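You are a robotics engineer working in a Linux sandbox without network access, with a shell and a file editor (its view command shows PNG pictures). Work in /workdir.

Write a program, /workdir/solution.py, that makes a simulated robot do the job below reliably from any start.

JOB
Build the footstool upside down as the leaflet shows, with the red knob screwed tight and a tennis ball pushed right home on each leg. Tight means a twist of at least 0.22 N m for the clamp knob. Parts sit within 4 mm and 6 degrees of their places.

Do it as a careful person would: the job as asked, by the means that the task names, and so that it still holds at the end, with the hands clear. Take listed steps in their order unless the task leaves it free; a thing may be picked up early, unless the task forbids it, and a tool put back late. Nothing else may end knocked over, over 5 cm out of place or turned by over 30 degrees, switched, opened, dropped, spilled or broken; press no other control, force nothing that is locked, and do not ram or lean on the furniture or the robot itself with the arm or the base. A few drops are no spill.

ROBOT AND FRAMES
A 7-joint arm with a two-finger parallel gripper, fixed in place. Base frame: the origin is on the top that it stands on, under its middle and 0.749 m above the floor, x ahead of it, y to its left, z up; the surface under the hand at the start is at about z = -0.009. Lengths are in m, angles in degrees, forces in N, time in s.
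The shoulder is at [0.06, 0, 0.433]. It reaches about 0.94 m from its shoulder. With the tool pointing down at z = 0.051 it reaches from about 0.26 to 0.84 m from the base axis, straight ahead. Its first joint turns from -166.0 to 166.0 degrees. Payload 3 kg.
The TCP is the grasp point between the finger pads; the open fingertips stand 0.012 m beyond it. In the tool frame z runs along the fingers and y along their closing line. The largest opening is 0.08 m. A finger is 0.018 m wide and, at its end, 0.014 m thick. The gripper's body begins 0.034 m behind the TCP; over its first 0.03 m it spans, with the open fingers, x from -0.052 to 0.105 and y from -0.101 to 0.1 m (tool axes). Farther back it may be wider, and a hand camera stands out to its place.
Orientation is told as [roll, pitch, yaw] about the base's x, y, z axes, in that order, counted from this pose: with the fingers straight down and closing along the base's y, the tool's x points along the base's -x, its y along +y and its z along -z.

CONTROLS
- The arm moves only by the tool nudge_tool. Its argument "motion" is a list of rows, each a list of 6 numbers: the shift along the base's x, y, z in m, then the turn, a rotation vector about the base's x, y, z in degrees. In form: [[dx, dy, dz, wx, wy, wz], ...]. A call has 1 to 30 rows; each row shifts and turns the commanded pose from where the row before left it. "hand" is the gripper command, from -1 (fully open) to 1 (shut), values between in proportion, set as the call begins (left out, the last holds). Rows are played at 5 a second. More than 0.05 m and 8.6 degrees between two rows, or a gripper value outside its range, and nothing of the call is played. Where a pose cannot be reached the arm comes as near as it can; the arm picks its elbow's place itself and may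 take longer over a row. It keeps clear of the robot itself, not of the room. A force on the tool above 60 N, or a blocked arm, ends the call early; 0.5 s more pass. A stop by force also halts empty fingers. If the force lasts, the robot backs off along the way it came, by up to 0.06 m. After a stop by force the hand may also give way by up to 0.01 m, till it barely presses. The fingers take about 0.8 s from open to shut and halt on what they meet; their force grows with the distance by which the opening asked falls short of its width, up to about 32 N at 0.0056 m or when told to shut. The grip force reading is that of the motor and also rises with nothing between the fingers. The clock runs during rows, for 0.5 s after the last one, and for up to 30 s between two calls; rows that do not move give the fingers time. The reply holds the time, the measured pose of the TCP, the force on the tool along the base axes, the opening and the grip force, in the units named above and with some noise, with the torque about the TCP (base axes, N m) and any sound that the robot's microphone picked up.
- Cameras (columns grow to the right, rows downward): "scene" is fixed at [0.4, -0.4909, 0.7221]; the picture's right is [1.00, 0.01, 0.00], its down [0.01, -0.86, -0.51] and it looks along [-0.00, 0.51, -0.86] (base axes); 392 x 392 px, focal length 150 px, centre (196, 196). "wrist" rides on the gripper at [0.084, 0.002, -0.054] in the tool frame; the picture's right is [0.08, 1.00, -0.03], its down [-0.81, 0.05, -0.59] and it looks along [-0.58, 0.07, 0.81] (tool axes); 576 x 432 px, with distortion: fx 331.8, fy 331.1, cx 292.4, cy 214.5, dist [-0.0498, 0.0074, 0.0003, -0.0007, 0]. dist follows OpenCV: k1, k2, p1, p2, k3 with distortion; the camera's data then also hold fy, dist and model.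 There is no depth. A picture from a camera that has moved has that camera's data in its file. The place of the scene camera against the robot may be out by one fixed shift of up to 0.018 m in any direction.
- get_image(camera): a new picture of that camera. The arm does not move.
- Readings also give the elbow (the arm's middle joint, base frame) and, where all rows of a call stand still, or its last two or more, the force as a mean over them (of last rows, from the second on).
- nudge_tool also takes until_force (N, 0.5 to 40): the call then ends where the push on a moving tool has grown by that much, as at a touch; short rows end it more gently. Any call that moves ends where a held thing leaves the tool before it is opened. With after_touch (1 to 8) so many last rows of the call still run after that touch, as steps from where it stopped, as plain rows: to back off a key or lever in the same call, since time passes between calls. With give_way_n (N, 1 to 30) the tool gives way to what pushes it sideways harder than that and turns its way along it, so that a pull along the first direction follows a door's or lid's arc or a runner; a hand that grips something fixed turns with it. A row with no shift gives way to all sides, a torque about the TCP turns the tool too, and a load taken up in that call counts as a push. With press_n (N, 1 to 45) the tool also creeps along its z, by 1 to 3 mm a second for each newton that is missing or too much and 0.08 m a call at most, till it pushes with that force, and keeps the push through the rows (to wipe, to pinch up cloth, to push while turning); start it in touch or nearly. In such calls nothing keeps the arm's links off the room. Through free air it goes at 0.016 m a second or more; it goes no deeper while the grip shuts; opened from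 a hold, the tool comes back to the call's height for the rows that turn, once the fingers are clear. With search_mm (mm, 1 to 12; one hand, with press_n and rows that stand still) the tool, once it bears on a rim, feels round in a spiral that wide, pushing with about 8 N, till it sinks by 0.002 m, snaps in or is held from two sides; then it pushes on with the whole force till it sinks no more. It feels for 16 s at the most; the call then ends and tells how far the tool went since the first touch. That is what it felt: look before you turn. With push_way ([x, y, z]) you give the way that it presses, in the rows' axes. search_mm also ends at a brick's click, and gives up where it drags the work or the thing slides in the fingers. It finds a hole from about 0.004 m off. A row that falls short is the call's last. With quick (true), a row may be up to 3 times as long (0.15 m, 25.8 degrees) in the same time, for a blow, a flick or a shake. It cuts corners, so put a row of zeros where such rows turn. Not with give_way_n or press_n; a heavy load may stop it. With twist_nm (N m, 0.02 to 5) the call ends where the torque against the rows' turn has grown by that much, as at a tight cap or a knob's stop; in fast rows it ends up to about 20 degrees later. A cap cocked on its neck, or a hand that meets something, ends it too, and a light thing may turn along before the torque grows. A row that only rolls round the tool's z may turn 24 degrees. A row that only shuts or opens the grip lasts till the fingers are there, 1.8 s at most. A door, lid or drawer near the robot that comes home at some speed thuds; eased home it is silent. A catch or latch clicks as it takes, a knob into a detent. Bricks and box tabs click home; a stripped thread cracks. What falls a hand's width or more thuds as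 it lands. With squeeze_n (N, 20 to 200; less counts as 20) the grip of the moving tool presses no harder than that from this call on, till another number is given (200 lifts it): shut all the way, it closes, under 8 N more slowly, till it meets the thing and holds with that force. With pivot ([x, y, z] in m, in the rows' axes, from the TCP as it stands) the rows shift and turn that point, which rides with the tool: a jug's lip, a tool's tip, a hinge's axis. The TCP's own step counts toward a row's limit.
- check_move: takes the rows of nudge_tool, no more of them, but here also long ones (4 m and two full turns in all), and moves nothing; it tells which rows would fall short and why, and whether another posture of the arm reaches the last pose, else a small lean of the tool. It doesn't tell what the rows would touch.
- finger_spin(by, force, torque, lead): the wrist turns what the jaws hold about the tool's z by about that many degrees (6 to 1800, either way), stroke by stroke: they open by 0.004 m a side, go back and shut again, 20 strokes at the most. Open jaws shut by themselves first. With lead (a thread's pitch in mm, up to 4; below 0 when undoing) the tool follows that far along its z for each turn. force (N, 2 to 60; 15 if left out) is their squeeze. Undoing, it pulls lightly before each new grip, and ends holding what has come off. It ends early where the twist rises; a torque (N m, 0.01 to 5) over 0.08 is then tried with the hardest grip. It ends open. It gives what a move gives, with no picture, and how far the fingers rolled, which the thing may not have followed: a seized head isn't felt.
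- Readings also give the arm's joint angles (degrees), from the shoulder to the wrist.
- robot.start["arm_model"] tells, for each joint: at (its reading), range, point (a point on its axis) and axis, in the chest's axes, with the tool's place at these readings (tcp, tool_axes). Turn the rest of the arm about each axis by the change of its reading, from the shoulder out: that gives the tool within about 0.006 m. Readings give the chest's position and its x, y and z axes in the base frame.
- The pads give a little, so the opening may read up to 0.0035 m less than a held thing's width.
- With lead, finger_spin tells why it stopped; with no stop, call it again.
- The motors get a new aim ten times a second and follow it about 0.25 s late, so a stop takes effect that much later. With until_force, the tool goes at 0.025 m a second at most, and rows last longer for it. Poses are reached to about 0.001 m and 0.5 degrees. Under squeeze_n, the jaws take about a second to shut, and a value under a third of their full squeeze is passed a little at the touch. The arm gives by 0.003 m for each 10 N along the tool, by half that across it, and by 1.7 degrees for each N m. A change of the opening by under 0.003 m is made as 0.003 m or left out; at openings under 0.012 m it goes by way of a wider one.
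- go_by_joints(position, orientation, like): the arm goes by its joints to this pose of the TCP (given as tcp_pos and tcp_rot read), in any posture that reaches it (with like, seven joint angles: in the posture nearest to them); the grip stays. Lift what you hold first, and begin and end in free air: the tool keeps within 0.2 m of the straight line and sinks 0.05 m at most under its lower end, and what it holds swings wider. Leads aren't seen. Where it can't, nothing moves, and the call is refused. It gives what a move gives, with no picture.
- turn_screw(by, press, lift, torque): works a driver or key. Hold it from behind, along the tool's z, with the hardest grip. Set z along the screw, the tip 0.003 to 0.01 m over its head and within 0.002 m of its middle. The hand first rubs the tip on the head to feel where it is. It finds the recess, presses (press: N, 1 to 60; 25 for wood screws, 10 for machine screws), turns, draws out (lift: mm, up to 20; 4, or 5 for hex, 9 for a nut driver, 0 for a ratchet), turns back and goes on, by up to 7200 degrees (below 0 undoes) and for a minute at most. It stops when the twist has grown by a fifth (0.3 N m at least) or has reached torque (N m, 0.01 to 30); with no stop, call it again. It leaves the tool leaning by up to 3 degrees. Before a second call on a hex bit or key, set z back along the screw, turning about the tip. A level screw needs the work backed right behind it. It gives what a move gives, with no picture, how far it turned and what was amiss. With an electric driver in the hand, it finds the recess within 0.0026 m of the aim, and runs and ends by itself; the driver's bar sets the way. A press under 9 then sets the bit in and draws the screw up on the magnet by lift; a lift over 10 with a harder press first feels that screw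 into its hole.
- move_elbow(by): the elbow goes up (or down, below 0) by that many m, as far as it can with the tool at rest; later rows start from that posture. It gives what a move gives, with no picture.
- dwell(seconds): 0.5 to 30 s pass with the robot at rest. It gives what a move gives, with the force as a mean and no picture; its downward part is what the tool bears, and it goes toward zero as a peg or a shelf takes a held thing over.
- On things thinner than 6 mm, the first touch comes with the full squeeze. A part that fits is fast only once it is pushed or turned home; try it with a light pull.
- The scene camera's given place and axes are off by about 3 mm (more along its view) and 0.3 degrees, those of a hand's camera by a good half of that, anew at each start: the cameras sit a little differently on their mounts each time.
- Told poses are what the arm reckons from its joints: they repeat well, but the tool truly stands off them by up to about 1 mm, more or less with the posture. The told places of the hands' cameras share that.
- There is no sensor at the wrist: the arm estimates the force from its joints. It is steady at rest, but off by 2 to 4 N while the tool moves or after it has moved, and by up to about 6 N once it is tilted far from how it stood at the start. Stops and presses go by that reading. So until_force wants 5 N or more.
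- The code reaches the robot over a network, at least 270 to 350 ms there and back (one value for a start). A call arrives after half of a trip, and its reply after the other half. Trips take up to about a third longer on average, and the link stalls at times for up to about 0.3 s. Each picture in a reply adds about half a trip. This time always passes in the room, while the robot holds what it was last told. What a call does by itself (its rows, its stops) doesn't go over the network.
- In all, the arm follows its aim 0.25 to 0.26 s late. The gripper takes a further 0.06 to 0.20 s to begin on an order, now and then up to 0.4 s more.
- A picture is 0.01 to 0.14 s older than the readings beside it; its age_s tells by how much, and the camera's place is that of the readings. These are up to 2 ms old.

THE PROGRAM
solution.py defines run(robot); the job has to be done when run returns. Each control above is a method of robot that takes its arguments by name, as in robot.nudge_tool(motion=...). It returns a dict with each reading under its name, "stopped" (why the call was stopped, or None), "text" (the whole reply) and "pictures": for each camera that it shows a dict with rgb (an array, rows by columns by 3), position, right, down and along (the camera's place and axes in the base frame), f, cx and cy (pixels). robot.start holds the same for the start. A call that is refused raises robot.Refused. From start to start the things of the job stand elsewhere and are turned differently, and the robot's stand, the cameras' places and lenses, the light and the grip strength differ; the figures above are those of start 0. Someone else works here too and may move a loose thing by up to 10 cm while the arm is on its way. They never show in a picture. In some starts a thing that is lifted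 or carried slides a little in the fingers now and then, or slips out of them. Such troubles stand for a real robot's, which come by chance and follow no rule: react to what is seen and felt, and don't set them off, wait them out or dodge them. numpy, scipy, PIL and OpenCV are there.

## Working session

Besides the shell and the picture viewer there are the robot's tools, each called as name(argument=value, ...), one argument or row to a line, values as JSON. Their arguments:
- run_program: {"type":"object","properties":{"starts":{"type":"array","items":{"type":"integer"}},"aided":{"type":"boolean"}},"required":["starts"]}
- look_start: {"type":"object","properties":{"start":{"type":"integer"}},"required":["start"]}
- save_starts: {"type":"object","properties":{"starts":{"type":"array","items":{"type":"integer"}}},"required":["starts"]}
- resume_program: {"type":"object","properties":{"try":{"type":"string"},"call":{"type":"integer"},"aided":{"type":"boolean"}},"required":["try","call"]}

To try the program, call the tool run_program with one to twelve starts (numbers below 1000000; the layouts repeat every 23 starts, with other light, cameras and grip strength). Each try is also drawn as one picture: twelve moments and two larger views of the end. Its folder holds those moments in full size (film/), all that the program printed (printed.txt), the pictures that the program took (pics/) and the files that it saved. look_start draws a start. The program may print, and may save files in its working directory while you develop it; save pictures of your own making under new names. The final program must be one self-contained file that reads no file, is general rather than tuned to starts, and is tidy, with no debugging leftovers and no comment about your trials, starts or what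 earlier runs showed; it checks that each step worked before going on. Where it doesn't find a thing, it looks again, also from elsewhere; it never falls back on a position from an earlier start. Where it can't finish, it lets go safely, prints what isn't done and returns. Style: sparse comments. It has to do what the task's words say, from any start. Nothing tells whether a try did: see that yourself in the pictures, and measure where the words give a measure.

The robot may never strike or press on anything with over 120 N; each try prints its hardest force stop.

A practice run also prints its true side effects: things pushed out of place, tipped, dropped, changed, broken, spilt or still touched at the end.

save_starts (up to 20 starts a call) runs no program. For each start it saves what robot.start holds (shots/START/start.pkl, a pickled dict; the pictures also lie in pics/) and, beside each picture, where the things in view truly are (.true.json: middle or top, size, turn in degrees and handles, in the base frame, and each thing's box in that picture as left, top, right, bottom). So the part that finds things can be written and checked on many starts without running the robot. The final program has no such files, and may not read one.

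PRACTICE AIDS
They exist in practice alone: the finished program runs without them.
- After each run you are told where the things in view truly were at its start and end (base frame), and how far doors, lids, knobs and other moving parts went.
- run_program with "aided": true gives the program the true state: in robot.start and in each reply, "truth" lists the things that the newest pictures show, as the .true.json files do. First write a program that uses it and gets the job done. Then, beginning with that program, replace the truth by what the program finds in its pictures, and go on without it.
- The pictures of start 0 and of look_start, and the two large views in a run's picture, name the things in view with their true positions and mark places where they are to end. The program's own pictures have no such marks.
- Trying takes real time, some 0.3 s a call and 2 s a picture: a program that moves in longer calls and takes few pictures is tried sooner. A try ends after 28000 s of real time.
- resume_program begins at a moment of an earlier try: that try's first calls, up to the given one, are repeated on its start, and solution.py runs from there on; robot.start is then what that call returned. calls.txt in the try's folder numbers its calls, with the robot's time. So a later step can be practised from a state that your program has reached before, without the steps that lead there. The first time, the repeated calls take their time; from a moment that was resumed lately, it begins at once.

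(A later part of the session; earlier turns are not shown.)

run_program(
  starts=[1022,1023,1024,1025,1026,1027,1028,1029,1030,1031,1032,1087],
)

```text
start 1022: the program ran to its end; ended at 976 s after 449 calls; force stops 0; side effects: none; picture: runs/079_start1022/film.png
truly, at the start (base frame, m): footstool leg middle [0.577, 0.337, 0.074], turned 101.0 degrees; footstool leg middle [-0.021, 0.66, 0.074], turned 49.0 degrees; footstool leg middle [0.522, 0.375, 0.074], turned 82.0 degrees; footstool leg middle [-0.081, 0.69, 0.074], turned -13.0 degrees; cross brace middle [0.038, 0.767, 0.006], turned -108.0 degrees; tennis ball middle [0.607, 0.415, 0.028], turned 171.0 degrees; tennis ball middle [0.528, 0.468, 0.028], turned -19.0 degrees; tennis ball middle [0.66, 0.493, 0.028], turned 92.0 degrees; tennis ball middle [0.582, 0.546, 0.028], turned -117.0 degrees; clamp knob middle [0.037, 0.619, 0.009], turned -138.0 degrees; footstool leaflet middle [0.428, 0.256, 0.118], turned 148.0 degrees; footstool seat middle [0.302, 0.601, 0.059], turned -167.0 degrees; tennis ball tray middle [0.575, 0.453, 0.008], turned 146.0 degrees
truly, at the end (base frame, m): footstool leg middle [0.349, 0.676, 0.093], turned 144.0 degrees; footstool leg middle [0.376, 0.555, 0.093], turned -51.0 degrees; cross brace middle [0.303, 0.602, 0.105], turned -167.0 degrees; tennis ball middle [0.228, 0.649, 0.145], turned -138.0 degrees; tennis ball middle [0.349, 0.675, 0.145], turned 23.0 degrees; tennis ball middle [0.376, 0.555, 0.145], turned 144.0 degrees; tennis ball middle [0.256, 0.529, 0.145], turned -34.0 degrees; clamp knob middle [0.303, 0.602, 0.124], turned -164.0 degrees; footstool seat middle [0.303, 0.602, 0.059], turned -167.0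 degrees; tennis ball tray middle [0.575, 0.453, 0.008], turned 146.0 degrees; footstool leaflet middle [0.428, 0.256, 0.118], turned 148.0 degrees
The knob is tight at 0.36 N m.
The footstool is built.

start 1023: the program ran to its end; ended at 1072 s after 500 calls; force stops 0; side effects: none; picture: runs/079_start1023/film.png
truly, at the start (base frame, m): footstool leg middle [0.792, 0.113, 0.078], turned -64.0 degrees; footstool leg middle [0.267, -0.32, 0.078], turned 128.0 degrees; footstool leg middle [0.737, 0.07, 0.078], turned 91.0 degrees; footstool leg middle [0.217, -0.369, 0.078], turned 88.0 degrees; cross brace middle [0.173, -0.229, 0.007], turned 39.0 degrees; tennis ball middle [0.724, 0.168, 0.029], turned -8.0 degrees; tennis ball middle [0.646, 0.106, 0.029], turned 148.0 degrees; tennis ball middle [0.663, 0.246, 0.029], turned -106.0 degrees; tennis ball middle [0.584, 0.185, 0.029], turned -170.0 degrees; clamp knob middle [0.321, -0.257, 0.01], turned 42.0 degrees; tennis ball tray middle [0.676, 0.149, 0.009], turned -142.0 degrees
truly, at the end (base frame, m): footstool leg middle [0.511, -0.099, 0.098], turned -40.0 degrees; footstool leg middle [0.382, -0.109, 0.098], turned 134.0 degrees; footstool leg middle [0.372, 0.021, 0.098], turned 123.0 degrees; cross brace middle [0.443, -0.039, 0.111], turned -86.0 degrees; tennis ball middle [0.511, -0.099, 0.153], turned -83.0 degrees; tennis ball middle [0.372, 0.021, 0.153], turned -168.0 degrees; tennis ball middle [0.381, -0.109, 0.153], turned -82.0 degrees; tennis ball middle [0.502, 0.03, 0.153], turned -156.0 degrees; clamp knob middle [0.442, -0.039, 0.131], turned -104.0 degrees; footstool seat middle [0.442, -0.039, 0.063], turned -176.0 degrees; footstool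 leaflet middle [0.832, -0.045, 0.125], turned -143.0 degrees; tennis ball tray middle [0.676, 0.149, 0.009], turned -142.0 degrees; brace tray middle [0.198, -0.249, 0.009], turned -136.0 degrees
Setback: the brace slipped out of the fingers.
Setback: the brace has been moved.
The knob is tight at 0.38 N m.
The footstool is built.

start 1024: the program ran to its end; ended at 997 s after 454 calls; force stops 0; side effects: none; picture: runs/079_start1024/film.png
truly, at the start (base frame, m): footstool leg middle [0.693, 0.077, 0.081], turned -38.0 degrees; footstool leg middle [0.283, 0.637, 0.081], turned 144.0 degrees; footstool leg middle [0.652, 0.133, 0.081], turned -24.0 degrees; footstool leg middle [0.264, 0.704, 0.081], turned 159.0 degrees; cross brace middle [0.397, 0.657, 0.009], turned -77.0 degrees; tennis ball middle [0.749, 0.143, 0.032], turned -131.0 degrees; tennis ball middle [0.69, 0.223, 0.032], turned -162.0 degrees; tennis ball middle [0.83, 0.202, 0.032], turned 29.0 degrees; tennis ball middle [0.771, 0.282, 0.032], turned 126.0 degrees; clamp knob middle [0.291, 0.546, 0.013], turned -149.0 degrees; footstool seat middle [0.543, 0.387, 0.065], turned 85.0 degrees; footstool leaflet middle [0.545, 0.02, 0.124], turned 128.0 degrees; tennis ball tray middle [0.732, 0.192, 0.012], turned 126.0 degrees
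truly, at the end (base frame, m): footstool leg middle [0.472, 0.328, 0.101], turned -32.0 degrees; footstool leg middle [0.601, 0.317, 0.101], turned 119.0 degrees; footstool leg middle [0.483, 0.457, 0.101], turned 42.0 degrees; footstool leg middle [0.612, 0.446, 0.101], turned 95.0 degrees; cross brace middle [0.542, 0.387, 0.114], turned -95.0 degrees; tennis ball middle [0.473, 0.328, 0.155], turned -71.0 degrees; tennis ball middle [0.483, 0.457, 0.155], turned -127.0 degrees; tennis ball middle [0.612, 0.446, 0.155], turned 55.0 degrees; tennis ball middle [0.601, 0.318, 0.155], turned -179.0 degrees; clamp knob middle [0.542, 0.387, 0.133], turned -52.0 degrees; footstool seat middle [0.542, 0.387, 0.065], turned 85.0 degrees; tennis ball tray middle [0.731, 0.192, 0.012], turned 127.0 degrees; brace tray middle [0.38, 0.665, 0.012], turned 106.0 degrees
The knob is tight at 0.35 N m.
The footstool is built.

start 1025: the program ran to its end; ended at 1374 s after 589 calls; force stops 0; side effects: none; picture: runs/079_start1025/film.png
truly, at the start (base frame, m): footstool leg middle [0.82, 0.283, 0.075], turned -71.0 degrees; footstool leg middle [0.364, -0.158, 0.075], turned 174.0 degrees; footstool leg middle [0.773, 0.235, 0.075], turned -58.0 degrees; footstool leg middle [0.319, -0.209, 0.075], turned 52.0 degrees; cross brace middle [0.264, -0.069, 0.006], turned -139.0 degrees; tennis ball middle [0.749, 0.327, 0.028], turned -169.0 degrees; tennis ball middle [0.681, 0.259, 0.028], turned -88.0 degrees; tennis ball middle [0.681, 0.395, 0.028], turned 40.0 degrees; tennis ball middle [0.613, 0.327, 0.028], turned -179.0 degrees; clamp knob middle [0.397, -0.126, 0.009], turned -65.0 degrees; footstool seat middle [0.512, 0.081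, 0.06], turned -151.0 degrees; brace tray middle [0.292, -0.095, 0.008], turned -132.0 degrees
truly, at the end (base frame, m): footstool leg middle [0.596, 0.055, 0.094], turned -82.0 degrees; footstool leg middle [0.426, 0.104, 0.094], turned -156.0 degrees; footstool leg middle [0.487, -0.005, 0.094], turned 1.0 degrees; footstool leg middle [0.536, 0.164, 0.094], turned -169.0 degrees; cross brace middle [0.512, 0.08, 0.106], turned -151.0 degrees; tennis ball middle [0.596, 0.055, 0.147], turned 129.0 degrees; tennis ball middle [0.426, 0.104, 0.147], turned -88.0 degrees; tennis ball middle [0.487, -0.006, 0.147], turned 39.0 degrees; tennis ball middle [0.536, 0.164, 0.147], turned 141.0 degrees; clamp knob middle [0.511, 0.079, 0.125], turned -145.0 degrees; footstool seat middle [0.511, 0.079, 0.06], turned -151.0 degrees; footstool leaflet middle [0.883, 0.129, 0.119], turned -134.0 degrees; tennis ball tray middle [0.705, 0.303, 0.008], turned -135.0 degrees; brace tray middle [0.294, -0.096, 0.008], turned -132.0 degrees
Setback: the leg is nowhere to be seen.
Setback: the leg is nowhere to be seen.
Setback: the knob has shifted in the fingers.
The knob is tight at 0.37 N m.
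The footstool is built.

start 1026: the program ran to its end; ended at 994 s after 437 calls; force stops 0; side effects: none; picture: runs/079_start1026/film.png
truly, at the start (base frame, m): footstool leg middle [0.632, 0.093, 0.08], turned 123.0 degrees; footstool leg middle [0.15, -0.436, 0.08], turned 108.0 degrees; footstool leg middle [0.587, 0.044, 0.08], turned 148.0 degrees; footstool leg middle [0.093, -0.472, 0.08], turned 150.0 degrees; cross brace middle [0.085, -0.319, 0.011], turned -62.0 degrees; tennis ball middle [0.56, 0.134, 0.033], turned -111.0 degrees; tennis ball middle [0.494, 0.064, 0.033], turned 167.0 degrees; tennis ball middle [0.489, 0.199, 0.033], turned -56.0 degrees; tennis ball middle [0.424, 0.129, 0.033], turned -141.0 degrees; clamp knob middle [0.221, -0.395, 0.014], turned -47.0 degrees; tennis ball tray middle [0.516, 0.109, 0.013], turned -133.0 degrees
truly, at the end (base frame, m): footstool leg middle [0.418, -0.173, 0.099], turned 69.0 degrees; footstool leg middle [0.347, -0.071, 0.099], turned 103.0 degrees; footstool leg middle [0.316, -0.244, 0.099], turned 94.0 degrees; footstool leg middle [0.245, -0.142, 0.099], turned 175.0 degrees; cross brace middle [0.331, -0.157, 0.112], turned 35.0 degrees; tennis ball middle [0.419, -0.173, 0.152], turned -126.0 degrees; tennis ball middle [0.245, -0.142, 0.152], turned 76.0 degrees; tennis ball middle [0.316, -0.244, 0.152], turned -148.0 degrees; tennis ball middle [0.347, -0.071, 0.152], turned 32.0 degrees; clamp knob middle [0.332, -0.158, 0.13], turned -137.0 degrees; footstool seat middle [0.332, -0.158, 0.065], turned -145.0 degrees; footstool leaflet middle [0.7, -0.062, 0.132], turned -136.0 degrees; tennis ball tray middle [0.517, 0.109, 0.013], turned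 -133.0 degrees
The knob is tight at 0.41 N m.
The footstool is built.

start 1027: the program ran to its end; ended at 1145 s after 535 calls; force stops 0; side effects: none; picture: runs/079_start1027/film.png
truly, at the start (base frame, m): footstool leg middle [0.624, 0.096, 0.081], turned -76.0 degrees; footstool leg middle [0.165, -0.416, 0.081], turned 30.0 degrees; footstool leg middle [0.578, 0.044, 0.081], turned -1.0 degrees; footstool leg middle [0.11, -0.46, 0.081], turned -173.0 degrees; cross brace middle [0.064, -0.307, 0.009], turned 132.0 degrees; tennis ball middle [0.548, 0.137, 0.032], turned -170.0 degrees; tennis ball middle [0.481, 0.063, 0.032], turned 143.0 degrees; tennis ball middle [0.473, 0.204, 0.032], turned 118.0 degrees; tennis ball middle [0.406, 0.129, 0.032], turned 121.0 degrees; footstool leaflet middle [0.686, -0.066, 0.123], turned -135.0 degrees; tennis ball tray middle [0.503, 0.11, 0.011], turned -132.0 degrees; footstool seat middle [0.315, -0.117, 0.065], turned -136.0 degrees
truly, at the end (base frame, m): footstool leg middle [0.422, -0.172, 0.101], turned -81.0 degrees; footstool leg middle [0.329, -0.082, 0.101], turned 26.0 degrees; footstool leg middle [0.331, -0.265, 0.101], turned -36.0 degrees; footstool leg middle [0.238, -0.174, 0.101], turned -138.0 degrees; cross brace middle [0.331, -0.174, 0.114], turned -134.0 degrees; tennis ball middle [0.422, -0.172, 0.156], turned 126.0 degrees; tennis ball middle [0.238, -0.174, 0.156], turned 58.0 degrees; tennis ball middle [0.331, -0.265, 0.156], turned 73.0 degrees; tennis ball middle [0.329, -0.082, 0.156], turned -63.0 degrees; clamp knob middle [0.33, -0.173, 0.133], turned -147.0 degrees; footstool seat middle [0.33, -0.173, 0.065], turned -134.0 degrees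; footstool leaflet middle [0.686, -0.066, 0.123], turned -135.0 degrees; tennis ball tray middle [0.504, 0.11, 0.011], turned -132.0 degrees; brace tray middle [0.104, -0.34, 0.011], turned -140.0 degrees
The knob is tight at 0.34 N m.
The footstool is built.

start 1028: the program ran to its end; ended at 991 s after 469 calls; force stops 0; side effects: none; picture: runs/079_start1028/film.png
truly, at the start (base frame, m): footstool leg middle [0.749, -0.047, 0.076], turned -103.0 degrees; footstool leg middle [0.412, 0.588, 0.076], turned -90.0 degrees; footstool leg middle [0.695, 0.03, 0.076], turned -71.0 degrees; footstool leg middle [0.4, 0.655, 0.076], turned -35.0 degrees; cross brace middle [0.542, 0.604, 0.007], turned -178.0 degrees; tennis ball middle [0.81, 0.011, 0.029], turned 92.0 degrees; tennis ball middle [0.761, 0.094, 0.029], turned -36.0 degrees; tennis ball middle [0.9, -0.032, 0.026], turned -176.0 degrees; tennis ball middle [0.844, 0.143, 0.029], turned -179.0 degrees; clamp knob middle [0.409, 0.528, 0.01], turned 94.0 degrees; footstool seat middle [0.639, 0.281, 0.061], turned 96.0 degrees
truly, at the end (base frame, m): footstool leg middle [0.583, 0.212, 0.096], turned -108.0 degrees; footstool leg middle [0.57, 0.337, 0.096], turned -134.0 degrees; footstool leg middle [0.695, 0.349, 0.096], turned -65.0 degrees; footstool leg middle [0.708, 0.225, 0.096], turned -119.0 degrees; cross brace middle [0.639, 0.281, 0.108], turned 96.0 degrees; tennis ball middle [0.57, 0.337, 0.149], turned 88.0 degrees; tennis ball middle [0.695, 0.349, 0.149], turned 0.0 degrees; tennis ball middle [0.708, 0.225, 0.149], turned -149.0 degrees; tennis ball middle [0.583, 0.212, 0.149], turned 177.0 degrees; clamp knob middle [0.639, 0.28,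 0.127], turned 12.0 degrees; footstool seat middle [0.639, 0.28, 0.061], turned 96.0 degrees; tennis ball tray middle [0.798, 0.061, 0.009], turned 121.0 degrees; footstool leaflet middle [0.6, -0.088, 0.122], turned 121.0 degrees
The knob is tight at 0.38 N m.
The footstool is built.

start 1029: the program ran to its end; ended at 1126 s after 501 calls; force stops 0; side effects: none; picture: runs/079_start1029/film.png
truly, at the start (base frame, m): footstool leg middle [0.625, 0.354, 0.072], turned -125.0 degrees; footstool leg middle [0.016, 0.685, 0.072], turned -32.0 degrees; footstool leg middle [0.568, 0.388, 0.072], turned -32.0 degrees; footstool leg middle [-0.032, 0.73, 0.072], turned 95.0 degrees; cross brace middle [0.098, 0.771, 0.004], turned -40.0 degrees; tennis ball middle [0.65, 0.432, 0.026], turned 143.0 degrees; tennis ball middle [0.569, 0.481, 0.026], turned -92.0 degrees; tennis ball middle [0.698, 0.513, 0.026], turned -68.0 degrees; tennis ball middle [0.617, 0.562, 0.026], turned 147.0 degrees; clamp knob middle [0.047, 0.638, 0.008], turned -45.0 degrees; brace tray middle [0.081, 0.754, 0.007], turned 137.0 degrees
truly, at the end (base frame, m): footstool leg middle [0.268, 0.631, 0.091], turned -122.0 degrees; footstool leg middle [0.335, 0.528, 0.091], turned -38.0 degrees; footstool leg middle [0.371, 0.698, 0.091], turned 31.0 degrees; footstool leg middle [0.438, 0.596, 0.091], turned 19.0 degrees; cross brace middle [0.353, 0.613, 0.103], turned -57.0 degrees; tennis ball middle [0.268, 0.631, 0.143], turned -154.0 degrees; tennis ball middle [0.371, 0.698, 0.143], turned -89.0 degrees; tennis ball middle [0.438, 0.596, 0.143], turned -45.0 degrees; tennis ball middle [0.335, 0.528, 0.143], turned -169.0 degrees; clamp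 knob middle [0.353, 0.613, 0.122], turned -138.0 degrees; footstool seat middle [0.353, 0.613, 0.058], turned 123.0 degrees; tennis ball tray middle [0.616, 0.469, 0.007], turned 149.0 degrees; footstool leaflet middle [0.491, 0.255, 0.119], turned 148.0 degrees
The knob is tight at 0.32 N m.
The footstool is built.

start 1030: the program ran to its end; ended at 926 s after 408 calls; force stops 0; side effects: none; picture: runs/079_start1030/film.png
truly, at the start (base frame, m): footstool leg middle [0.82, 0.249, 0.074], turned -25.0 degrees; footstool leg middle [0.348, -0.242, 0.074], turned 33.0 degrees; footstool leg middle [0.772, 0.199, 0.074], turned 104.0 degrees; footstool leg middle [0.289, -0.277, 0.074], turned -3.0 degrees; cross brace middle [0.289, -0.126, 0.003], turned 25.0 degrees; tennis ball middle [0.746, 0.293, 0.026], turned -143.0 degrees; tennis ball middle [0.677, 0.222, 0.026], turned 127.0 degrees; tennis ball middle [0.675, 0.362, 0.026], turned 2.0 degrees; tennis ball middle [0.607, 0.291, 0.026], turned 151.0 degrees; footstool seat middle [0.5, 0.048, 0.059], turned 172.0 degrees; tennis ball tray middle [0.701, 0.268, 0.005], turned -134.0 degrees
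truly, at the end (base frame, m): footstool leg middle [0.573, 0.099, 0.093], turned -33.0 degrees; footstool leg middle [0.428, -0.009, 0.094], turned 34.0 degrees; footstool leg middle [0.554, -0.028, 0.093], turned 96.0 degrees; footstool leg middle [0.446, 0.117, 0.093], turned 38.0 degrees; cross brace middle [0.501, 0.045, 0.106], turned 82.0 degrees; tennis ball middle [0.573, 0.099, 0.147], turned -141.0 degrees; tennis ball middle [0.428, -0.009, 0.148], turned 129.0 degrees; tennis ball middle [0.554, -0.027, 0.147], turned 23.0 degrees; tennis ball middle [0.446, 0.117, 0.147], turned 103.0 degrees; clamp knob middle [0.5, 0.045, 0.125], turned -95.0 degrees; footstool seat middle [0.5, 0.045, 0.059], turned 172.0 degrees; tennis ball tray middle [0.701, 0.268, 0.005], turned -134.0 degrees; footstool leaflet middle [0.886, 0.109, 0.114], turned -134.0 degrees
The knob is tight at 0.40 N m.
The footstool is built.

start 1031: the program ran to its end; ended at 1040 s after 473 calls; force stops 0; side effects: none; picture: runs/079_start1031/film.png
truly, at the start (base frame, m): footstool leg middle [0.786, 0.408, 0.072], turned -28.0 degrees; footstool leg middle [0.372, -0.121, 0.072], turned -172.0 degrees; footstool leg middle [0.748, 0.352, 0.072], turned 101.0 degrees; footstool leg middle [0.324, -0.168, 0.072], turned -68.0 degrees; cross brace middle [0.279, -0.025, 0.003], turned 44.0 degrees; tennis ball middle [0.708, 0.438, 0.025], turned -23.0 degrees; tennis ball middle [0.653, 0.359, 0.025], turned -150.0 degrees; tennis ball middle [0.628, 0.492, 0.025], turned -118.0 degrees; tennis ball middle [0.574, 0.413, 0.025], turned -148.0 degrees; clamp knob middle [0.423, -0.095, 0.007], turned -172.0 degrees; footstool seat middle [0.504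, 0.167, 0.057], turned -150.0 degrees; tennis ball tray middle [0.669, 0.407, 0.006], turned -124.0 degrees
truly, at the end (base frame, m): footstool leg middle [0.59, 0.143, 0.091], turned -27.0 degrees; footstool leg middle [0.419, 0.189, 0.091], turned -122.0 degrees; footstool leg middle [0.482, 0.081, 0.091], turned 171.0 degrees; footstool leg middle [0.527, 0.251, 0.091], turned 51.0 degrees; cross brace middle [0.505, 0.166, 0.104], turned 120.0 degrees; tennis ball middle [0.591, 0.143, 0.144], turned 18.0 degrees; tennis ball middle [0.419, 0.189, 0.144], turned 141.0 degrees; tennis ball middle [0.482, 0.081, 0.144], turned -68.0 degrees; tennis ball middle [0.527, 0.251, 0.144], turned 170.0 degrees; clamp knob middle [0.504, 0.166, 0.122], turned 126.0 degrees; footstool seat middle [0.504, 0.166, 0.057], turned -150.0 degrees; footstool leaflet middle [0.876, 0.266, 0.119], turned -127.0 degrees; tennis ball tray middle [0.668, 0.406, 0.006], turned -124.0 degrees; brace tray middle [0.305, -0.052, 0.006], turned -136.0 degrees
The knob is tight at 0.46 N m.
The footstool is built.

start 1032: the program ran to its end; ended at 1123 s after 508 calls; force stops 0; side effects: none; picture: runs/079_start1032/film.png
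truly, at the start (base frame, m): footstool leg middle [0.32, 0.535, 0.079], turned -68.0 degrees; footstool leg middle [0.42, -0.128, 0.079], turned 115.0 degrees; footstool leg middle [0.331, 0.467, 0.079], turned -85.0 degrees; footstool leg middle [0.438, -0.194, 0.079], turned -127.0 degrees; cross brace middle [0.299, -0.174, 0.008], turned -159.0 degrees; tennis ball middle [0.24, 0.502, 0.03], turned -150.0 degrees; tennis ball middle [0.256, 0.405, 0.03], turned 34.0 degrees; tennis ball middle [0.143, 0.486, 0.03], turned 1.0 degrees; tennis ball middle [0.159, 0.389, 0.03], turned 80.0 degrees; tennis ball tray middle [0.233, 0.451, 0.01], turned -81.0 degrees; footstool leaflet middle [0.476, 0.508, 0.123], turned -80.0 degrees; footstool seat middle [0.29, 0.172, 0.063], turned -103.0 degrees
truly, at the end (base frame, m): footstool leg middle [0.421, 0.21, 0.098], turned -137.0 degrees; footstool leg middle [0.3, 0.251, 0.098], turned 141.0 degrees; footstool leg middle [0.38, 0.089, 0.098], turned -164.0 degrees; footstool leg middle [0.259, 0.129, 0.098], turned -66.0 degrees; cross brace middle [0.34, 0.17, 0.111], turned -109.0 degrees; tennis ball middle [0.421, 0.21, 0.152], turned -159.0 degrees; tennis ball middle [0.259, 0.129, 0.152], turned -25.0 degrees; tennis ball middle [0.38, 0.089, 0.152], turned -128.0 degrees; tennis ball middle [0.299, 0.251, 0.152], turned 12.0 degrees; clamp knob middle [0.34, 0.17, 0.13], turned -104.0 degrees; footstool seat middle [0.34, 0.17, 0.063], turned -109.0 degrees; footstool leaflet middle [0.476, 0.508, 0.123], turned -80.0 degrees; tennis ball tray middle [0.233, 0.451, 0.01], turned -81.0 degrees
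Setback: the leg slipped out of the fingers.
The knob is tight at 0.53 N m.
The footstool is built.

start 1087: the program ran to its end; ended at 1185 s after 548 calls; force stops 0; side effects: none; picture: runs/079_start1087/film.png
truly, at the start (base frame, m): footstool leg middle [0.79, 0.207, 0.073], turned -20.0 degrees; footstool leg middle [0.09, 0.245, 0.073], turned 108.0 degrees; footstool leg middle [0.725, 0.206, 0.073], turned 135.0 degrees; footstool leg middle [0.061, 0.274, 0.073], turned 98.0 degrees; cross brace middle [0.179, 0.341, 0.006], turned -143.0 degrees; tennis ball middle [0.77, 0.285, 0.027], turned 9.0 degrees; tennis ball middle [0.678, 0.284, 0.027], turned 89.0 degrees; tennis ball middle [0.769, 0.378, 0.027], turned -175.0 degrees; tennis ball middle [0.676, 0.376, 0.027], turned 140.0 degrees; clamp knob middle [0.19, 0.207, 0.009], turned -42.0 degrees; brace tray middle [0.164, 0.318, 0.009], turned 148.0 degrees; footstool seat middle [0.457, 0.268, 0.059], turned -118.0 degrees
truly, at the end (base frame, m): footstool leg middle [0.538, 0.291, 0.091], turned 52.0 degrees; footstool leg middle [0.433, 0.35, 0.091], turned 19.0 degrees; footstool leg middle [0.48, 0.186, 0.091], turned 96.0 degrees; footstool leg middle [0.375, 0.243, 0.091], turned 10.0 degrees; cross brace middle [0.457, 0.267, 0.103], turned 151.0 degrees; tennis ball middle [0.48, 0.186, 0.142], turned 0.0 degrees; tennis ball middle [0.433, 0.35, 0.143], turned 84.0 degrees; tennis ball middle [0.538, 0.291, 0.142], turned -134.0 degrees; tennis ball middle [0.375, 0.243, 0.142], turned 111.0 degrees; clamp knob middle [0.457, 0.267, 0.121], turned -115.0 degrees; footstool seat middle [0.457, 0.267, 0.059], turned -119.0 degrees; tennis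 ball tray middle [0.724, 0.298, 0.009], turned -179.0 degrees; footstool leaflet middle [0.735, 0.049, 0.119], turned -176.0 degrees
Setback: the brace slipped out of the fingers.
The knob is tight at 0.47 N m.
Setback: the ball is not home.
Setback: the ball is not home.
The footstool is built.
```

```bash
cd /workdir; cmp solution.py tmp/final_079.py && echo same; wc solution.py; ls; ls -d */*079* 2>/dev/null | head -20
```

```text
same
 1564  9339 75843 solution.py
dev
pics
runs
shots
solution.py
start0
tmp
runs/079_start1022
runs/079_start1023
runs/079_start1024
runs/079_start1025
runs/079_start1026
runs/079_start1027
runs/079_start1028
runs/079_start1029
runs/079_start1030
runs/079_start1031
runs/079_start1032
runs/079_start1087
tmp/final_079.py
tmp/src_079
```

```bash
cd /workdir; ls runs/079_start1087 runs/079_start1087/film; for s in 1022 1023 1024 1025 1026 1027 1028 1029 1030 1031 1032 1087; do echo "== $s"; cat runs/079_start$s/printed.txt; done; cat dev/m.py
```

```text
runs/079_start1087:
calls.txt
film
film.png
pics
printed.txt
solution.py

runs/079_start1087/film:
00_0s.png
01_44s.png
02_98s.png
03_143s.png
04_209s.png
05_293s.png
06_374s.png
07_524s.png
08_721s.png
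09_890s.png
10_1041s.png
11_1185s.png
== 1022
The knob is tight at 0.36 N m.
The footstool is built.
== 1023
Setback: the brace slipped out of the fingers.
Setback: the brace has been moved.
The knob is tight at 0.38 N m.
The footstool is built.
== 1024
The knob is tight at 0.35 N m.
The footstool is built.
== 1025
Setback: the leg is nowhere to be seen.
Setback: the leg is nowhere to be seen.
Setback: the knob has shifted in the fingers.
The knob is tight at 0.37 N m.
The footstool is built.
== 1026
The knob is tight at 0.41 N m.
The footstool is built.
== 1027
The knob is tight at 0.34 N m.
The footstool is built.
== 1028
The knob is tight at 0.38 N m.
The footstool is built.
== 1029
The knob is tight at 0.32 N m.
The footstool is built.
== 1030
The knob is tight at 0.40 N m.
The footstool is built.
== 1031
The knob is tight at 0.46 N m.
The footstool is built.
== 1032
Setback: the leg slipped out of the fingers.
The knob is tight at 0.53 N m.
The footstool is built.
== 1087
Setback: the brace slipped out of the fingers.
The knob is tight at 0.47 N m.
Setback: the ball is not home.
Setback: the ball is not home.
The footstool is built.
import sys,cv2,numpy as np
# usage: m.py out cols scale files...
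out,cols,sc=sys.argv[1],int(sys.argv[2]),float(sys.argv[3])
ims=[]
for f in sys.argv[4:]:
    im=cv2.imread(f); im=cv2.resize(im,(int(576*sc),int(432*sc)),interpolation=cv2.INTER_AREA if sc<1 else cv2.INTER_CUBIC)
    cv2.putText(im,f.split('/')[-1][:-4],(3,14),0,.5,(255,0,255),1); ims.append(im)
while len(ims)%cols: ims.append(ims[0]*0)
cv2.imwrite(out,np.vstack([np.hstack(ims[i:i+cols]) for i in range(0,len(ims),cols)]))
```

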